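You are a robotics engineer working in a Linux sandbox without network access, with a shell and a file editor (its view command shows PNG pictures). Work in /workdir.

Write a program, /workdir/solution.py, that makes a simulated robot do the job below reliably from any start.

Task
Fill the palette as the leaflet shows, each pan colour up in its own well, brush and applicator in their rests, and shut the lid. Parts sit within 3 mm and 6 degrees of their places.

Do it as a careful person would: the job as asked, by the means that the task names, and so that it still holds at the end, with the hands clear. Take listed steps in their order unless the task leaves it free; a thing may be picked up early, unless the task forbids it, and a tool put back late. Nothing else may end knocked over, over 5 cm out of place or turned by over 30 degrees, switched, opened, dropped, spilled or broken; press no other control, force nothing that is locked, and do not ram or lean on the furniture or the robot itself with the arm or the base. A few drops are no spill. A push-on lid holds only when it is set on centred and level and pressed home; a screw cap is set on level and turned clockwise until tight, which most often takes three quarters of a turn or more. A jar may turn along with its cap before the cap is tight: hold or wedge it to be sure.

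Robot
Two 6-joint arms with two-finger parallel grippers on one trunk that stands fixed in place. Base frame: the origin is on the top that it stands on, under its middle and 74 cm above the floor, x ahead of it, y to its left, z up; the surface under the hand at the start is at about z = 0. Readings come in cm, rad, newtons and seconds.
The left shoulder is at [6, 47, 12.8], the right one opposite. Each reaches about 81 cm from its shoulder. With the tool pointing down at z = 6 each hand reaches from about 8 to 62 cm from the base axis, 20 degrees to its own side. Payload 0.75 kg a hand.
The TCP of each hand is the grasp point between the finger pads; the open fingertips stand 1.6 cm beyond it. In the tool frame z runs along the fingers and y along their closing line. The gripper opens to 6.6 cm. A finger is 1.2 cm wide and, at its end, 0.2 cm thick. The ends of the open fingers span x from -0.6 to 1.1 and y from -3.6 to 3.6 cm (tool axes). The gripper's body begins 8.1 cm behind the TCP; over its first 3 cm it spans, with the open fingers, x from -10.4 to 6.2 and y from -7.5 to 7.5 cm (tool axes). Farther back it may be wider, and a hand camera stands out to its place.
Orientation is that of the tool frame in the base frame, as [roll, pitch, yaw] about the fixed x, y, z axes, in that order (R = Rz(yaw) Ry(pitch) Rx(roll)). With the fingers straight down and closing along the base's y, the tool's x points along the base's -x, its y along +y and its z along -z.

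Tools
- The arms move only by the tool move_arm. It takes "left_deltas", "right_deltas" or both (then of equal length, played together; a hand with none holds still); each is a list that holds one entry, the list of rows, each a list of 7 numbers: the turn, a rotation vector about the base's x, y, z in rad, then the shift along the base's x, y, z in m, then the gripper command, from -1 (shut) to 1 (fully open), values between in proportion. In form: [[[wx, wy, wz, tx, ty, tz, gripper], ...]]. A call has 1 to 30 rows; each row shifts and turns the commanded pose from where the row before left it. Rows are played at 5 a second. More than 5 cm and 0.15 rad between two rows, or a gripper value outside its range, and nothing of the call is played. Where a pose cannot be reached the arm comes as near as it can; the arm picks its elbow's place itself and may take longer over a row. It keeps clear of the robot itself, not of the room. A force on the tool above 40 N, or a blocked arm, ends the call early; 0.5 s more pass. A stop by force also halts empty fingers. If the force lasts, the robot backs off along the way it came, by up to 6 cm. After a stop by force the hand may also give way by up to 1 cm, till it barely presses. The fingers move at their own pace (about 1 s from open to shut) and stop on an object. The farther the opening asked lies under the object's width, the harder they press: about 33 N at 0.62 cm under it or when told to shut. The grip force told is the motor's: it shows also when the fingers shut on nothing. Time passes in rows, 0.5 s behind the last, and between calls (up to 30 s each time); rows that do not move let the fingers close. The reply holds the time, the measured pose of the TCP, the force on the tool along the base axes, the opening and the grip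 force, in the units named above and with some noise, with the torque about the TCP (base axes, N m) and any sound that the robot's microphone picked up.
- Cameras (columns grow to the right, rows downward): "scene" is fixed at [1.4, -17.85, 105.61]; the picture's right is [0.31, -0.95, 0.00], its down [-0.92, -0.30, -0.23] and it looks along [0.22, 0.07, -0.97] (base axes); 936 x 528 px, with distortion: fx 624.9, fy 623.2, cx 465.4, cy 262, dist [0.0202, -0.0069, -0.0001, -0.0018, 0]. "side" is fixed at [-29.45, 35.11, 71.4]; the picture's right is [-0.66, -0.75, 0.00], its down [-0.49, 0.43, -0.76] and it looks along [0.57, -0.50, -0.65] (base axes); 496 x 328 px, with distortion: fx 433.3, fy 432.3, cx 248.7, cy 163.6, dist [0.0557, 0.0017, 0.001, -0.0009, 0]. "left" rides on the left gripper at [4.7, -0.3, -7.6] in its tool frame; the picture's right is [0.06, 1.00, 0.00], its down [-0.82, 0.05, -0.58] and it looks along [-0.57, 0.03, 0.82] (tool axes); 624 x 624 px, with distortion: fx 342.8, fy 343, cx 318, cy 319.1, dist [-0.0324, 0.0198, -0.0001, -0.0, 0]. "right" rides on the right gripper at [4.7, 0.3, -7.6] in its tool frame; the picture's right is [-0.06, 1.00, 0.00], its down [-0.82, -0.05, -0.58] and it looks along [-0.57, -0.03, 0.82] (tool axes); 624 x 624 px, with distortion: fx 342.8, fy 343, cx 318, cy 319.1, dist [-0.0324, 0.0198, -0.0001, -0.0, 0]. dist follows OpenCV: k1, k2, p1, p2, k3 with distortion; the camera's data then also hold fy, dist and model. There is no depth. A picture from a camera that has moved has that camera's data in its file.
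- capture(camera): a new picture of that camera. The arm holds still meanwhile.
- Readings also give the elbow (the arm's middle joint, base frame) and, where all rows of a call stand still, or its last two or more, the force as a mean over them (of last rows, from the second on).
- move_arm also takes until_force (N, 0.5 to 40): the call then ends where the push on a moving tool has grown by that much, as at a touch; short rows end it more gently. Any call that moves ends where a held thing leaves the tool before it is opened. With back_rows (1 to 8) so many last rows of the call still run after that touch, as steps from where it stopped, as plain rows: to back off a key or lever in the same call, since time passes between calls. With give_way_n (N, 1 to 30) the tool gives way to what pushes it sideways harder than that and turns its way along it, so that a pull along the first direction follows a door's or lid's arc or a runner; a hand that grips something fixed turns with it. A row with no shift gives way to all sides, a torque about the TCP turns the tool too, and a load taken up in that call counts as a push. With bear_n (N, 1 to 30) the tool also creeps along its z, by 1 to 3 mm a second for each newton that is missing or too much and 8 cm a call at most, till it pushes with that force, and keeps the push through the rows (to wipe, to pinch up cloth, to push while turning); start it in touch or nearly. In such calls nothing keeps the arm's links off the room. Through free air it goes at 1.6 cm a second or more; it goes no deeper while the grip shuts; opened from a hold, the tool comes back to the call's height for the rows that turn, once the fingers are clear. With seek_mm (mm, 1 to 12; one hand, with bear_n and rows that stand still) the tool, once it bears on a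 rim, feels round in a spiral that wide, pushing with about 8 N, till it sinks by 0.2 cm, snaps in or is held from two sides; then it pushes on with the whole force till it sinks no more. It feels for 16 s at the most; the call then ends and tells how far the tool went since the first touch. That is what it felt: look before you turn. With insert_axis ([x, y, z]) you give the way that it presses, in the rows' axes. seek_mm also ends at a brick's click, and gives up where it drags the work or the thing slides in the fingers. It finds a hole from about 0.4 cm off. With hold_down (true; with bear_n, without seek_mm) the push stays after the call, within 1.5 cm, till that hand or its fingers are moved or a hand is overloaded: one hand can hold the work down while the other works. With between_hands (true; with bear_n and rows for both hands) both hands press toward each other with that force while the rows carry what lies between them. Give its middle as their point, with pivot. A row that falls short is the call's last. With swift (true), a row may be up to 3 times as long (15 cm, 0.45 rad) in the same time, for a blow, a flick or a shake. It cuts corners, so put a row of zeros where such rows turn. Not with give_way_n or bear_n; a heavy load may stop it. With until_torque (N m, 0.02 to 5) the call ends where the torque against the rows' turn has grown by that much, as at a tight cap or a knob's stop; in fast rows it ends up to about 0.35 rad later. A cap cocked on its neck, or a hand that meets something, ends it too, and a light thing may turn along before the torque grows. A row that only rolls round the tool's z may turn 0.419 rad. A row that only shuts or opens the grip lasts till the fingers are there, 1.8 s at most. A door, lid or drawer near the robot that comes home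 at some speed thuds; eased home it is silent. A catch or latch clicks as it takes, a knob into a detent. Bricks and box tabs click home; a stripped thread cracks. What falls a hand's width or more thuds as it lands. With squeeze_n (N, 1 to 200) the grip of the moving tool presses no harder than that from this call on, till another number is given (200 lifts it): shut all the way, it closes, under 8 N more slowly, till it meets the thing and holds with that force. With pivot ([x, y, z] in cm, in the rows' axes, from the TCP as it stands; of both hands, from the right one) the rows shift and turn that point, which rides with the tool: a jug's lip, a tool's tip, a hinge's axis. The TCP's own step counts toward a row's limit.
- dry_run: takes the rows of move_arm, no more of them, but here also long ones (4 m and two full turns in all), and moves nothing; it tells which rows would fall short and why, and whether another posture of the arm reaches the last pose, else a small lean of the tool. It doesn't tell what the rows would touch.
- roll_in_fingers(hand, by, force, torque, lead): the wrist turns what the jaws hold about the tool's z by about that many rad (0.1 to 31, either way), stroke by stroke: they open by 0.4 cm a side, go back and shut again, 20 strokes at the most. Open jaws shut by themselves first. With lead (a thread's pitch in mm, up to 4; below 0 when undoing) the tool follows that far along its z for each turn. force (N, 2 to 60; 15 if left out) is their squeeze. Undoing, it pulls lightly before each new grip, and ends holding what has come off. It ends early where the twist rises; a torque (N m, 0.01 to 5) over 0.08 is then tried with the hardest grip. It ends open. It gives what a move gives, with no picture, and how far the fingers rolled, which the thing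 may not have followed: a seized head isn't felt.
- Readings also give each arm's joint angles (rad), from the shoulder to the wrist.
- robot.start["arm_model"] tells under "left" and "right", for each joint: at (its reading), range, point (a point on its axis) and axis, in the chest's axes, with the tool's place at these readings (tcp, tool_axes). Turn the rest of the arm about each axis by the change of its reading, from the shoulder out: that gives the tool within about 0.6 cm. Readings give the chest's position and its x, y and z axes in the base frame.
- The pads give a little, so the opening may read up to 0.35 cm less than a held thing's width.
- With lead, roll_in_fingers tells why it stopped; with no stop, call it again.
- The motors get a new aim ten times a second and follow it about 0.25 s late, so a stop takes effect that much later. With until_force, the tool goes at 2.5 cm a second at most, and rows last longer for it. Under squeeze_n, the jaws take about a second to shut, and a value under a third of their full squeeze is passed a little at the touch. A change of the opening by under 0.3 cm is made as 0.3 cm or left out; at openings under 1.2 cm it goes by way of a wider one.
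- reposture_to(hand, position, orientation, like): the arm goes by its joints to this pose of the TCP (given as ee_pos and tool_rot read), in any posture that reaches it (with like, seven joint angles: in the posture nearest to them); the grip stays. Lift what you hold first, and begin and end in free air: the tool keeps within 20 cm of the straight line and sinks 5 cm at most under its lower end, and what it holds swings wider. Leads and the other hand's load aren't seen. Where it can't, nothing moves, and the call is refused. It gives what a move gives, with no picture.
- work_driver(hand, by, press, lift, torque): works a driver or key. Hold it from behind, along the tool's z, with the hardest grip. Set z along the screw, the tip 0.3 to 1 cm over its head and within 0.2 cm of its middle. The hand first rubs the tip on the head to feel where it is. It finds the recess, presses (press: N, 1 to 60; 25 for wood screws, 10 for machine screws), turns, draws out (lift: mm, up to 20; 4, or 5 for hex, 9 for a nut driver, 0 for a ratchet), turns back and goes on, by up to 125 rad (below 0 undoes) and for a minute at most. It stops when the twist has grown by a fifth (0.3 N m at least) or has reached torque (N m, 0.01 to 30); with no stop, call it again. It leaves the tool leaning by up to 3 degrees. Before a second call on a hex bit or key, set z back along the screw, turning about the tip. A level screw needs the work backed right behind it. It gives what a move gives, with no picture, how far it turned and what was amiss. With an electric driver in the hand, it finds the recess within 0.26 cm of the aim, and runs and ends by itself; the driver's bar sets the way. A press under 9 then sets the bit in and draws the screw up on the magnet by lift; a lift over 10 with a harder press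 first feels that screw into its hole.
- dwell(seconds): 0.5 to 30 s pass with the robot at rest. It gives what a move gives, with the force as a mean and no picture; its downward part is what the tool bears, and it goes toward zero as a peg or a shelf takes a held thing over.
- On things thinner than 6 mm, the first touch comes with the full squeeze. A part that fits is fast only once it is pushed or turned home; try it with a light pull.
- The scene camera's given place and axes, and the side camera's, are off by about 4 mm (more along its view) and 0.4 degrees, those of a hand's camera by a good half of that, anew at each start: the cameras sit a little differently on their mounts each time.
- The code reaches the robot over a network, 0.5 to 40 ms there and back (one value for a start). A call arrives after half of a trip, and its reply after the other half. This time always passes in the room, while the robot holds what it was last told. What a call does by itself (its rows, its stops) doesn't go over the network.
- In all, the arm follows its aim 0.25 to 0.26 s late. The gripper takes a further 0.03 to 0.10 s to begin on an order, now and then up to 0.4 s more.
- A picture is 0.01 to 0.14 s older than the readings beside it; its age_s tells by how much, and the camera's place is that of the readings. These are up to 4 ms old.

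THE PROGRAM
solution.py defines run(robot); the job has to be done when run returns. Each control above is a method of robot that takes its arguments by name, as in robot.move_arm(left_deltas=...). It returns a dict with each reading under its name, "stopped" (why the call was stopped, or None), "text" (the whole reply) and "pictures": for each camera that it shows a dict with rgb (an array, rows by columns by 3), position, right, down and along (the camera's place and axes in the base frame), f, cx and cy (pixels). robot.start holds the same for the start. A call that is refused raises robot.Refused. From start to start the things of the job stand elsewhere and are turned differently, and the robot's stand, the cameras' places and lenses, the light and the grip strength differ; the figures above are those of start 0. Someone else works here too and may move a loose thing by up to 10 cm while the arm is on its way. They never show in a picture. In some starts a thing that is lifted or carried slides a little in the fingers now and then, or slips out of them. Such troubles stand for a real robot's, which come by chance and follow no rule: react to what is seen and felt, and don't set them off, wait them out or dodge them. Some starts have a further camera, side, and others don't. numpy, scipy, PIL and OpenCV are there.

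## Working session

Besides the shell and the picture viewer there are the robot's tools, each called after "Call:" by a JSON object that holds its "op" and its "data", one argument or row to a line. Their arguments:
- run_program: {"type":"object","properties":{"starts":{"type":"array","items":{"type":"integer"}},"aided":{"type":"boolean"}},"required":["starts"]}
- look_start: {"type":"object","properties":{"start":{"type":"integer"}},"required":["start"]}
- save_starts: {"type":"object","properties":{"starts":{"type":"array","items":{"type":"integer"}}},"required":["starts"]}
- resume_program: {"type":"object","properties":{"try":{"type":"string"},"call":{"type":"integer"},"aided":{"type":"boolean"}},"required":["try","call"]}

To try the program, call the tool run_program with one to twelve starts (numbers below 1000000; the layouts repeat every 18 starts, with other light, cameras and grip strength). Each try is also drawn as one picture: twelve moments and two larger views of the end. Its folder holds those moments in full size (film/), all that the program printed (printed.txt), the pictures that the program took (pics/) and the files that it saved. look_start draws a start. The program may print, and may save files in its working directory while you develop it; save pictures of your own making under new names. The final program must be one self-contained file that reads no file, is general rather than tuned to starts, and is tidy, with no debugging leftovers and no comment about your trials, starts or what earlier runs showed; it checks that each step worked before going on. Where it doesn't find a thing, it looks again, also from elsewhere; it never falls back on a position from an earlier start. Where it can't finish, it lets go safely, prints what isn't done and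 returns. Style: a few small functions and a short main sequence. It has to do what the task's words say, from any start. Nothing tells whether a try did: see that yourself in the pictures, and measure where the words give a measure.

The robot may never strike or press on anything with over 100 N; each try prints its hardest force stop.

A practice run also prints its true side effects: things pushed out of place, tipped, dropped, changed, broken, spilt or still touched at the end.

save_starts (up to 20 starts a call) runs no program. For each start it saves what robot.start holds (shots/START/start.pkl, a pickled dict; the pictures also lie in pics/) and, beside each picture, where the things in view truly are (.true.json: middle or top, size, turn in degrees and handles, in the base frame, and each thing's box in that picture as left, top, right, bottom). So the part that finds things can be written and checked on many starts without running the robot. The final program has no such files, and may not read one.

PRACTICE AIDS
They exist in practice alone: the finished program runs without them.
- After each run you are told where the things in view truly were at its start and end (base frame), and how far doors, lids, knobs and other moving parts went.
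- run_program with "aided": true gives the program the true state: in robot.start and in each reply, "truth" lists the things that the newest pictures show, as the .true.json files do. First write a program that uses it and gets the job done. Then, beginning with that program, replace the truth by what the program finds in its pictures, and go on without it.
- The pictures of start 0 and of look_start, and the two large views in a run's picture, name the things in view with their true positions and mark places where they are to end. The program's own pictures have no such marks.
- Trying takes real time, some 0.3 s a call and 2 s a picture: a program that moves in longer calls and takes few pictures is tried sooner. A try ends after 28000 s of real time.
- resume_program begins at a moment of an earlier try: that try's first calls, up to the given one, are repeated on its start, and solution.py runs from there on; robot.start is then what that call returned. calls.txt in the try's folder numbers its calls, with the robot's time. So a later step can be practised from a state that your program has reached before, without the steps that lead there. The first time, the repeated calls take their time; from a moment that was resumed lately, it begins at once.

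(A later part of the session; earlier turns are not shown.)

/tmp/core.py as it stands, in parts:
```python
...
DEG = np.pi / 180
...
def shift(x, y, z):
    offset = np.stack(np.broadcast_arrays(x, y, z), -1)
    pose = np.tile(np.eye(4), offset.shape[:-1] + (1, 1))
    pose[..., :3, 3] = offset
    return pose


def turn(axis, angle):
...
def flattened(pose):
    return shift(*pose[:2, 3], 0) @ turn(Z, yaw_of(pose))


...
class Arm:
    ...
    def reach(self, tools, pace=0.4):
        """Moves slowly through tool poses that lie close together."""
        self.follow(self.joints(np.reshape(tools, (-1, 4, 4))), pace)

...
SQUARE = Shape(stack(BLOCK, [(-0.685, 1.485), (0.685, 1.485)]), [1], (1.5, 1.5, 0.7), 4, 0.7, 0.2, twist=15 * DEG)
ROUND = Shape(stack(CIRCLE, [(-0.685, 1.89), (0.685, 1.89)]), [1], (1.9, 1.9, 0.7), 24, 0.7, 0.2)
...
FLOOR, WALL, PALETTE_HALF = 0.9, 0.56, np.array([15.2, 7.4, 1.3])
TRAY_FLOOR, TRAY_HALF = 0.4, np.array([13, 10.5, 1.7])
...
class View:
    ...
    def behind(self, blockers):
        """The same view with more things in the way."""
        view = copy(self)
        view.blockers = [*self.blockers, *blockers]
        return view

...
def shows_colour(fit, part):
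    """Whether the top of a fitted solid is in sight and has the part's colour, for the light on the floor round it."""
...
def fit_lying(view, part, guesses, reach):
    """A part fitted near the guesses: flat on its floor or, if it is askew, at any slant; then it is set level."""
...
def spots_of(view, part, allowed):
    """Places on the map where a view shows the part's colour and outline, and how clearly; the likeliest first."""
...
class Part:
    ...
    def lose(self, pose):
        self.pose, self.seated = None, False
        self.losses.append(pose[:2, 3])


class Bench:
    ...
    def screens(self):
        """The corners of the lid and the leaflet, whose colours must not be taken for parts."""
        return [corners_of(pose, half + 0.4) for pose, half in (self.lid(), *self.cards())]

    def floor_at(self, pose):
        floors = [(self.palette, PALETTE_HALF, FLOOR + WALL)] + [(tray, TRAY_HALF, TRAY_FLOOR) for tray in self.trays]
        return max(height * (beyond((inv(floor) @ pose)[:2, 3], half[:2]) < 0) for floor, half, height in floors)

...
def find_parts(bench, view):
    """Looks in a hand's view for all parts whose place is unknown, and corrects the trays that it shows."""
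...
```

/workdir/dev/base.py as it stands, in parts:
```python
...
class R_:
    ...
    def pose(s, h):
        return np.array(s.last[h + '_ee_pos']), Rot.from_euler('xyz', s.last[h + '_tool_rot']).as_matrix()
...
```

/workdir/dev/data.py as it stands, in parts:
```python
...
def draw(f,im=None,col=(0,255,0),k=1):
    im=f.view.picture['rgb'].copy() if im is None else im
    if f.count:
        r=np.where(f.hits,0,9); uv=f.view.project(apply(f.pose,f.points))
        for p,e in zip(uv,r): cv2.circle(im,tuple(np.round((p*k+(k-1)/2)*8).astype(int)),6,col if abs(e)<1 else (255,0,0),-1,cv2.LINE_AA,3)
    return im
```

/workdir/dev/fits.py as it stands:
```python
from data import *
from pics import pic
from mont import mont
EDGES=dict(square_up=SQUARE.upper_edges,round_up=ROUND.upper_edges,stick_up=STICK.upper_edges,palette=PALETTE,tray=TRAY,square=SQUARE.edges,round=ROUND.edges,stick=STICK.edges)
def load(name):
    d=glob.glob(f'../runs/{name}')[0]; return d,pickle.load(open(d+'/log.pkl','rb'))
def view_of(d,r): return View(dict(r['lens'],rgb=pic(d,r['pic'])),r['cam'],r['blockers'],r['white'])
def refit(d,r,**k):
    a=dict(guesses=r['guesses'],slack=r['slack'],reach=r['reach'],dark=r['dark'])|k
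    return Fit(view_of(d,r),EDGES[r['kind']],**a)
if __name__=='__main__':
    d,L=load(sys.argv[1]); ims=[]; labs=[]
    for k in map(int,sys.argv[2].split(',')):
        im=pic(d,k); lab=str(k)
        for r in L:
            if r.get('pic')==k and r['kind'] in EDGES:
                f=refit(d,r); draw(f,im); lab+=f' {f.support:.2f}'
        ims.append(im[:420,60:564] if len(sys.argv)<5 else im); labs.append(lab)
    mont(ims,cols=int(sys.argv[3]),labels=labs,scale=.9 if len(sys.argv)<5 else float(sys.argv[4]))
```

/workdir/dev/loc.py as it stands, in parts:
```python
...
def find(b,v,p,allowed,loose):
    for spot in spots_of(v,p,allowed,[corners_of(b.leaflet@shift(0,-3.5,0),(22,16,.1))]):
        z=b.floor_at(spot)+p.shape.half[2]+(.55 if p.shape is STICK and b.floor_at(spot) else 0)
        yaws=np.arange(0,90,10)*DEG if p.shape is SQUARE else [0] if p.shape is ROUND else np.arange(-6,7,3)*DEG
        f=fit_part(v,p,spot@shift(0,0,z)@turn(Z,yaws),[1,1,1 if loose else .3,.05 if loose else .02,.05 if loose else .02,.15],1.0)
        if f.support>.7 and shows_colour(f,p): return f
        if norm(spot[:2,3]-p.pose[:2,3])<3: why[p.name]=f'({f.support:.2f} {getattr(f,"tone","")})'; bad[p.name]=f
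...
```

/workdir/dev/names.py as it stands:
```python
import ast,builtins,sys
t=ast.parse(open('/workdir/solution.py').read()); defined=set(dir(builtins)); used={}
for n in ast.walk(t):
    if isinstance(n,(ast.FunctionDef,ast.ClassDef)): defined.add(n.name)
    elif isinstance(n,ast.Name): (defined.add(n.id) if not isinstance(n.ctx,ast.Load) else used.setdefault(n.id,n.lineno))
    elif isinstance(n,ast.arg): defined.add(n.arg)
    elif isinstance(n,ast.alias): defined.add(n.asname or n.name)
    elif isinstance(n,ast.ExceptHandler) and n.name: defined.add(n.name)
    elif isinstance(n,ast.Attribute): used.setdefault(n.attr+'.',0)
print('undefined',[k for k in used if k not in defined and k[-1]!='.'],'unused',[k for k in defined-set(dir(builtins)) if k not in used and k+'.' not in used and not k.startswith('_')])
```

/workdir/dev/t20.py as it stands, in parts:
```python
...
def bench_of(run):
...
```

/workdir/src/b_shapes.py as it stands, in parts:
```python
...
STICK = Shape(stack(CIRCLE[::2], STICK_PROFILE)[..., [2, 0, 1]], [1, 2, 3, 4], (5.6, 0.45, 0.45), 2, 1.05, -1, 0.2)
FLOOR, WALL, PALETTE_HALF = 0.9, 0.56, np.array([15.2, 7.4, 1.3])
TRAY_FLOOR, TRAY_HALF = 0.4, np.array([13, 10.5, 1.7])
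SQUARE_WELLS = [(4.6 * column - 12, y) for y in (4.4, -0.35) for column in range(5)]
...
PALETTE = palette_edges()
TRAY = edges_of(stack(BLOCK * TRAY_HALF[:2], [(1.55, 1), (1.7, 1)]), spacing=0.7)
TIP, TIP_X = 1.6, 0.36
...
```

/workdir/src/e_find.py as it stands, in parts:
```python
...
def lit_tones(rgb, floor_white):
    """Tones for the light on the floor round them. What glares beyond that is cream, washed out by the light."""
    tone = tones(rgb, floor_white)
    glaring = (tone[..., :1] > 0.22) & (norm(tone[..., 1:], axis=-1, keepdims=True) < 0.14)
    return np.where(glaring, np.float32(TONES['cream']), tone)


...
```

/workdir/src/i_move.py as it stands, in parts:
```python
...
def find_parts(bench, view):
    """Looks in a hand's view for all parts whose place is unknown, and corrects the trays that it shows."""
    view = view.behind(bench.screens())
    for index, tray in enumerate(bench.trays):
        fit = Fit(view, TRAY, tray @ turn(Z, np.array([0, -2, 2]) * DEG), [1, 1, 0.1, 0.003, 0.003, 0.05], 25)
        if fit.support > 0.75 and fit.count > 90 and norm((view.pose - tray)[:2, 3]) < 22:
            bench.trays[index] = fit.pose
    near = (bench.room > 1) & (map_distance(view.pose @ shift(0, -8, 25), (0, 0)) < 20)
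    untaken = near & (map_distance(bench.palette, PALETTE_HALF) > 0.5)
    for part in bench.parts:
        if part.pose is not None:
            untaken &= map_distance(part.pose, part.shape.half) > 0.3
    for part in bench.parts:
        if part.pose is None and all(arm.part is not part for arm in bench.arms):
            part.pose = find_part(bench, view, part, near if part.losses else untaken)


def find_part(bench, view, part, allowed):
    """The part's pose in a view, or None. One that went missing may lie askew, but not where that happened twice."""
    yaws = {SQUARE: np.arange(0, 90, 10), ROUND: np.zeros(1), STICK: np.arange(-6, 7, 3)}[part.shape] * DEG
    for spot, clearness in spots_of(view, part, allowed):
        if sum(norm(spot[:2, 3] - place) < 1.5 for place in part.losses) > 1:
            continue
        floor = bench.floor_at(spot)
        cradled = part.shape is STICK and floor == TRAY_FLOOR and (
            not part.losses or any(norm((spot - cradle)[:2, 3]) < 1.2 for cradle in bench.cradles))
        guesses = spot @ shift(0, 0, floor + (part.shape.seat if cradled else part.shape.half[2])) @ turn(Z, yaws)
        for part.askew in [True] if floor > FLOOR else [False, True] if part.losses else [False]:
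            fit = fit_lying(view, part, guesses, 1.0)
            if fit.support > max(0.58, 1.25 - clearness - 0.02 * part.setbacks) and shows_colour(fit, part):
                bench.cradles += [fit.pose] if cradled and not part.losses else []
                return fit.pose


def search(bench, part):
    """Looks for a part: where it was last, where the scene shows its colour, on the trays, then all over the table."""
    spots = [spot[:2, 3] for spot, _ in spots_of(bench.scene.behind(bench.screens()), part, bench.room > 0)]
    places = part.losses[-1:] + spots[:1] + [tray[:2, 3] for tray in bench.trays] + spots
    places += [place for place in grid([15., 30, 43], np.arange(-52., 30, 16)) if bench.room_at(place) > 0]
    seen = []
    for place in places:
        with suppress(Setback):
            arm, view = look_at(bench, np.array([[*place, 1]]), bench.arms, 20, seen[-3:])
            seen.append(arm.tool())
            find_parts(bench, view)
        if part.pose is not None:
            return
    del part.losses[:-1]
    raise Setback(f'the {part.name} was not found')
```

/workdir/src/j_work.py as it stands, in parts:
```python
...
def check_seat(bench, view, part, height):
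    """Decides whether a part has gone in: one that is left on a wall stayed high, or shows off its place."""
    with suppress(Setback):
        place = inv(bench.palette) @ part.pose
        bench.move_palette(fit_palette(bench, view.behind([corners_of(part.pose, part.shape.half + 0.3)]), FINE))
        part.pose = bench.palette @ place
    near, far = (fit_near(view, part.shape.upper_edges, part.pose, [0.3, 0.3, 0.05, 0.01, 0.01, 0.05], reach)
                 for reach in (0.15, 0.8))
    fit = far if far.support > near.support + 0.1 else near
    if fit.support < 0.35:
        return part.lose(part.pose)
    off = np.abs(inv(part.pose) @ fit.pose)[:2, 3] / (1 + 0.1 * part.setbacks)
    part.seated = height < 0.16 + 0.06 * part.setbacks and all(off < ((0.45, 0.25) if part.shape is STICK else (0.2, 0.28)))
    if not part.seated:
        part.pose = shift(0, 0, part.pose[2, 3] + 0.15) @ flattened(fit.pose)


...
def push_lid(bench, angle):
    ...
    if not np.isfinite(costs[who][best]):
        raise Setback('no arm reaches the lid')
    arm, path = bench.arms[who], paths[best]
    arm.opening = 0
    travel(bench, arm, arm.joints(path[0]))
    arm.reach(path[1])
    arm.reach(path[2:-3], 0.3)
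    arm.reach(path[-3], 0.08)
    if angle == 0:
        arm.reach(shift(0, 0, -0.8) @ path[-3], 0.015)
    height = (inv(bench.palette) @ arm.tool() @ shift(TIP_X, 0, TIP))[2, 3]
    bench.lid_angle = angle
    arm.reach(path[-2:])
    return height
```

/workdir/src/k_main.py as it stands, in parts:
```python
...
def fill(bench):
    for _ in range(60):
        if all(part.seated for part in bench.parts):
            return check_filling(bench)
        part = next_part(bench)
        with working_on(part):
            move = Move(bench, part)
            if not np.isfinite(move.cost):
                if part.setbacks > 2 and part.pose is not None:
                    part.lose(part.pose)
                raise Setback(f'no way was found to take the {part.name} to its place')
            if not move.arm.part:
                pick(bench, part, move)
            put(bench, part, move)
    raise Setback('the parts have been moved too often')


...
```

```bash
cd /workdir; python - <<'E'
def sub(p,a,b):
    s=open(p).read(); assert s.count(a)==1,(p,a,s.count(a)); open(p,'w').write(s.replace(a,b))
sub('src/b_shapes.py',"np.array([13, 10.5, 1.7])","np.array([13, 10.5, 0.8])")
sub('src/b_shapes.py',"[(1.55, 1), (1.7, 1)]), spacing=0.7)","[(0.4, 1), (0.55, 1)]), spacing=0.7)")
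sub('src/i_move.py',"bench.trays[index] = fit.pose","bench.trays[index] = flattened(fit.pose)")
sub('src/i_move.py',"fit.support > max(0.58, 1.25 - clearness - 0.02 * part.setbacks)","fit.support > np.clip(1.25 - clearness - 0.02 * part.setbacks, 0.58, 0.8)")
sub('src/e_find.py',"(tone[..., :1] > 0.22)","(tone[..., :1] > 0.16)")
sub('src/j_work.py',"all(off < ((0.45, 0.25) if part.shape is STICK else (0.2, 0.28)))","all(off < (0.48, 0.28))")
sub('src/j_work.py',"""    if angle == 0:
        arm.reach(shift(0, 0, -0.8) @ path[-3], 0.015)
""","""    for depth in (0.7, 1.1, 1.5, 1.9) if angle == 0 else ():
        arm.reach(shift(0, 0, -depth) @ path[-3], 0.015)
        if norm(arm.reply[arm.side + '_wrist_force']) > 9:
            break
""")
sub('src/k_main.py',"""                if part.setbacks > 2 and part.pose is not None:
                    part.lose(part.pose)
""","""                if part.setbacks > 2 and part.pose is not None:
                    part.lose(part.pose)
                part.pose = None
""")
E
dev/pd t20.py 024_start8 024_start14 024_start16 024_start17 024_start12 024_start13 024_start11 024_start3 023_start12 023_start6 023_start9 023_start10
```

```text
024_start8  | scene {'cream': [11, 1, 20]}
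024_start14  | scene {}
024_start16  | scene {'purple': [18, 15]}
024_start17  | scene {'applicator': [10, 9, 9]}
024_start12  | scene {}
024_start13  | scene {}
024_start11  | scene {'applicator': [10, 11, 12]}
024_start3  | scene {'cream': [52, 2, 37], 'gold': [11, 10, 12]}
023_start12  | scene {}
023_start6  FALSE:8:cream | scene {'gold': [10, 1, 11]}
023_start9  | scene {}
023_start10  | scene {}
[283   0   1]
```

```bash
cd /workdir; cat > /tmp/q.py <<'E'
from t20 import *
d,L,b,rs,T=bench_of('023_start6')
r=[r for r in rs if r['pic']==8][0]; v=view_of(d,r); find_parts(b,v)
p=b.parts[0]; print(p.pose[:3,3],T['cream']['centre'])
for q in b.parts: q.pose=None
vb=v.behind(b.screens())
for s,c in spots_of(vb,p,b.room>1): print(s[:2,3],c)
find_parts(b,v)
f=fit_lying(vb,p,p.pose,0.3); print(f.support)
cv2.imwrite('/tmp/m0.png',cv2.resize(draw(f)[:,:,::-1],None,fx=1.4,fy=1.4))
E
dev/pd /tmp/q.py
```

```text
[ 43.53 -52.47   1.07] [28.7, -44.3, 1.1]
[ 43.6 -52.2] 0.8036153316497803
[ 28.8 -44. ] 0.7754437327384949
[ 42.4 -35.6] 0.4367532432079315
0.675
```

View /tmp/m0.png

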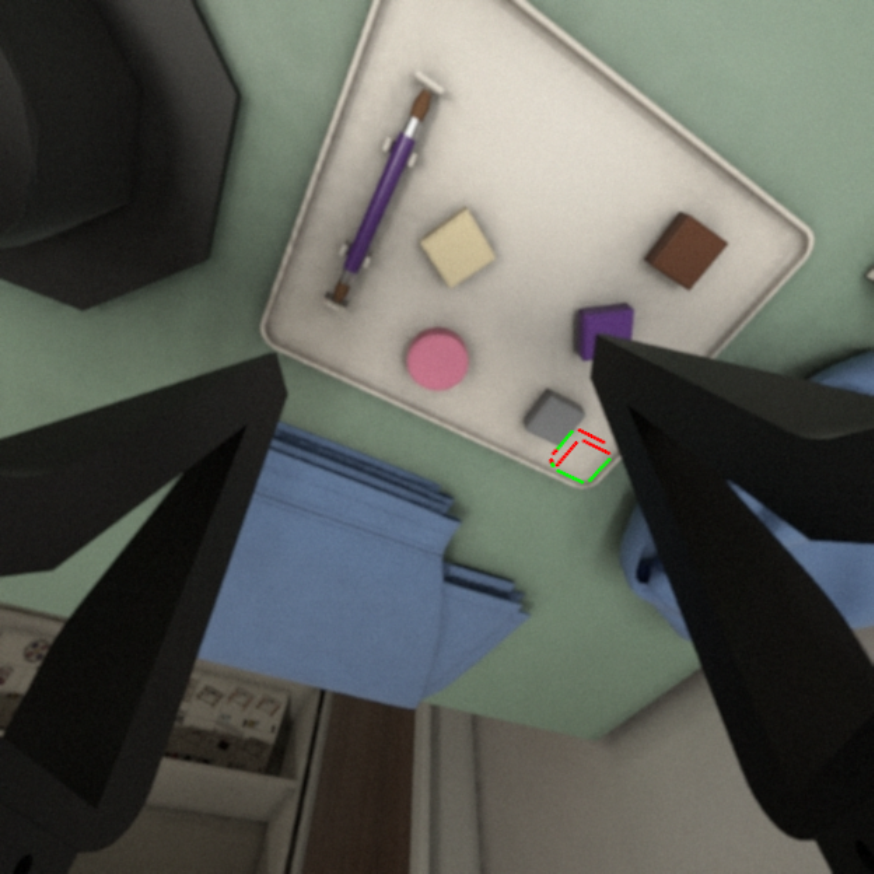

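```bash
cd /workdir; python - <<'E'
p='src/i_move.py'; s=open(p).read()
a=s.index("def find_part(bench"); b=s.index("def search(")
s=s[:a]+'''def find_part(bench, view, part, allowed):
    """Takes the best fit in a view for the part's pose. One that went missing may lie askew, but not where it did so twice."""
    yaws = {SQUARE: np.arange(0, 90, 10), ROUND: np.zeros(1), STICK: np.arange(-6, 7, 3)}[part.shape] * DEG
    best = 0, None, False, False
    for spot, clearness in spots_of(view, part, allowed):
        if sum(norm(spot[:2, 3] - place) < 1.5 for place in part.losses) > 1:
            continue
        floor = bench.floor_at(spot)
        cradled = part.shape is STICK and floor == TRAY_FLOOR and (
            not part.losses or any(norm((spot - cradle)[:2, 3]) < 1.2 for cradle in bench.cradles))
        guesses = spot @ shift(0, 0, floor + (part.shape.seat if cradled else part.shape.half[2])) @ turn(Z, yaws)
        for part.askew in [True] if floor > FLOOR else [False, True] if part.losses else [False]:
            fit = fit_lying(view, part, guesses, 1.0)
            if fit.support > np.clip(1.25 - clearness - 0.02 * part.setbacks, 0.58, 0.8) and shows_colour(fit, part):
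                best = max(best, (fit.support + clearness / 2, fit.pose, part.askew, cradled), key=lambda find: find[0])
                break
    _, part.pose, part.askew, cradled = best
    if cradled and not part.losses:
        bench.cradles.append(part.pose)


'''+s[b:]
s=s.replace("part.pose = find_part(bench, view, part, near if part.losses else untaken)","find_part(bench, view, part, near if part.losses else untaken)")
open(p,'w').write(s)
E
dev/pd t20.py 024_start8 024_start14 024_start16 024_start17 024_start12 024_start13 024_start11 024_start3 023_start12 023_start6 023_start9 023_start10 | grep -v "scene {}" ; dev/build; python dev/names.py
```

```text
024_start8  | scene {'cream': [11, 1, 20]}
024_start16  | scene {'purple': [18, 15]}
024_start17  | scene {'applicator': [10, 9, 9]}
024_start11  | scene {'applicator': [10, 11, 12]}
024_start3  | scene {'cream': [52, 2, 37], 'gold': [11, 10, 12]}
023_start6  | scene {'gold': [10, 1, 11]}
[284   0   0]
1577 solution.py
undefined [] unused []
```

```bash
cd /workdir; ls runs | wc -l; grep -H "!!" runs/0[12]*/note.txt | cut -c1-200 | tail -40; head -5 runs/024_start3/calls.txt; ls runs/024_start3
```

```text
59
runs/010_start1/note.txt:p33   192s    !! move_arm stopped in row 5 (right hand): the force on the tool passed its limit at 40 N (the readings are from after the stop); the commanded pose is now the m
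runs/010_start1/note.txt:p50   278s    !! move_arm stopped in row 5 (right hand): the force on the tool passed its limit at 45 N (the readings are from after the stop); the commanded pose is now the m
runs/010_start1/note.txt:p56   311s    !! move_arm stopped in row 8 (right hand): the force on the tool passed its limit at 43 N (the readings are from after the stop); the commanded pose is now the m
runs/010_start1/note.txt:p62   342s    !! move_arm stopped in row 8 (right hand): the force on the tool passed its limit at 42 N (the readings are from after the stop); the commanded pose is now the m
runs/014_start1/note.txt:p73   458s    !! move_arm stopped in row 15 (left hand): the held thing left the tool; the commanded pose is now the measured one thud
runs/016_start7/note.txt:p34   159s    !! move_arm stopped in row 5 (right hand): it sank and bears again, or is held from two sides; the commanded pose is now the measured one None
runs/018_start0/note.txt:p123   845s    !! move_arm stopped in row 7 (right hand): the held thing left the tool; the commanded pose is now the measured one None
runs/020_start2/note.txt:p33   271s    !! move_arm stopped in row 5 (left hand): the held thing left the tool; the commanded pose is now the measured one None
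runs/020_start7/note.txt:p55   415s    !! move_arm stopped in row 4 (right hand): the held thing left the tool; the commanded pose is now the measured one None
runs/021_start2/note.txt:p21   167s    !! move_arm stopped in row 6 (left hand): the held thing left the tool; the commanded pose is now the measured one None
runs/021_start2/note.txt:p67   519s    !! move_arm stopped in row 5 (left hand): the held thing left the tool; the commanded pose is now the measured one None
runs/022_start4/note.txt:p149  1188s    !! move_arm None thud
runs/023_start10/note.txt:p98   763s    !! move_arm None thud
runs/023_start13/note.txt:p105   815s    !! move_arm stopped in row 8 (right hand): the force on the tool passed its limit at 40 N (the readings are from after the stop); the commanded pose is now the
runs/023_start6/note.txt:p64   480s    !! move_arm stopped in row 1 (left hand): the held thing left the tool; the commanded pose is now the measured one None
runs/023_start6/note.txt:p113   855s    !! move_arm None thud
1 1.0 s reposture_to
2 1.7 s reposture_to
3 5.4 s move_arm
4 8.3 s move_arm
5 8.3 s capture
calls.txt
film
film.png
log.pkl
note.txt
pics
printed.txt
solution.py
```

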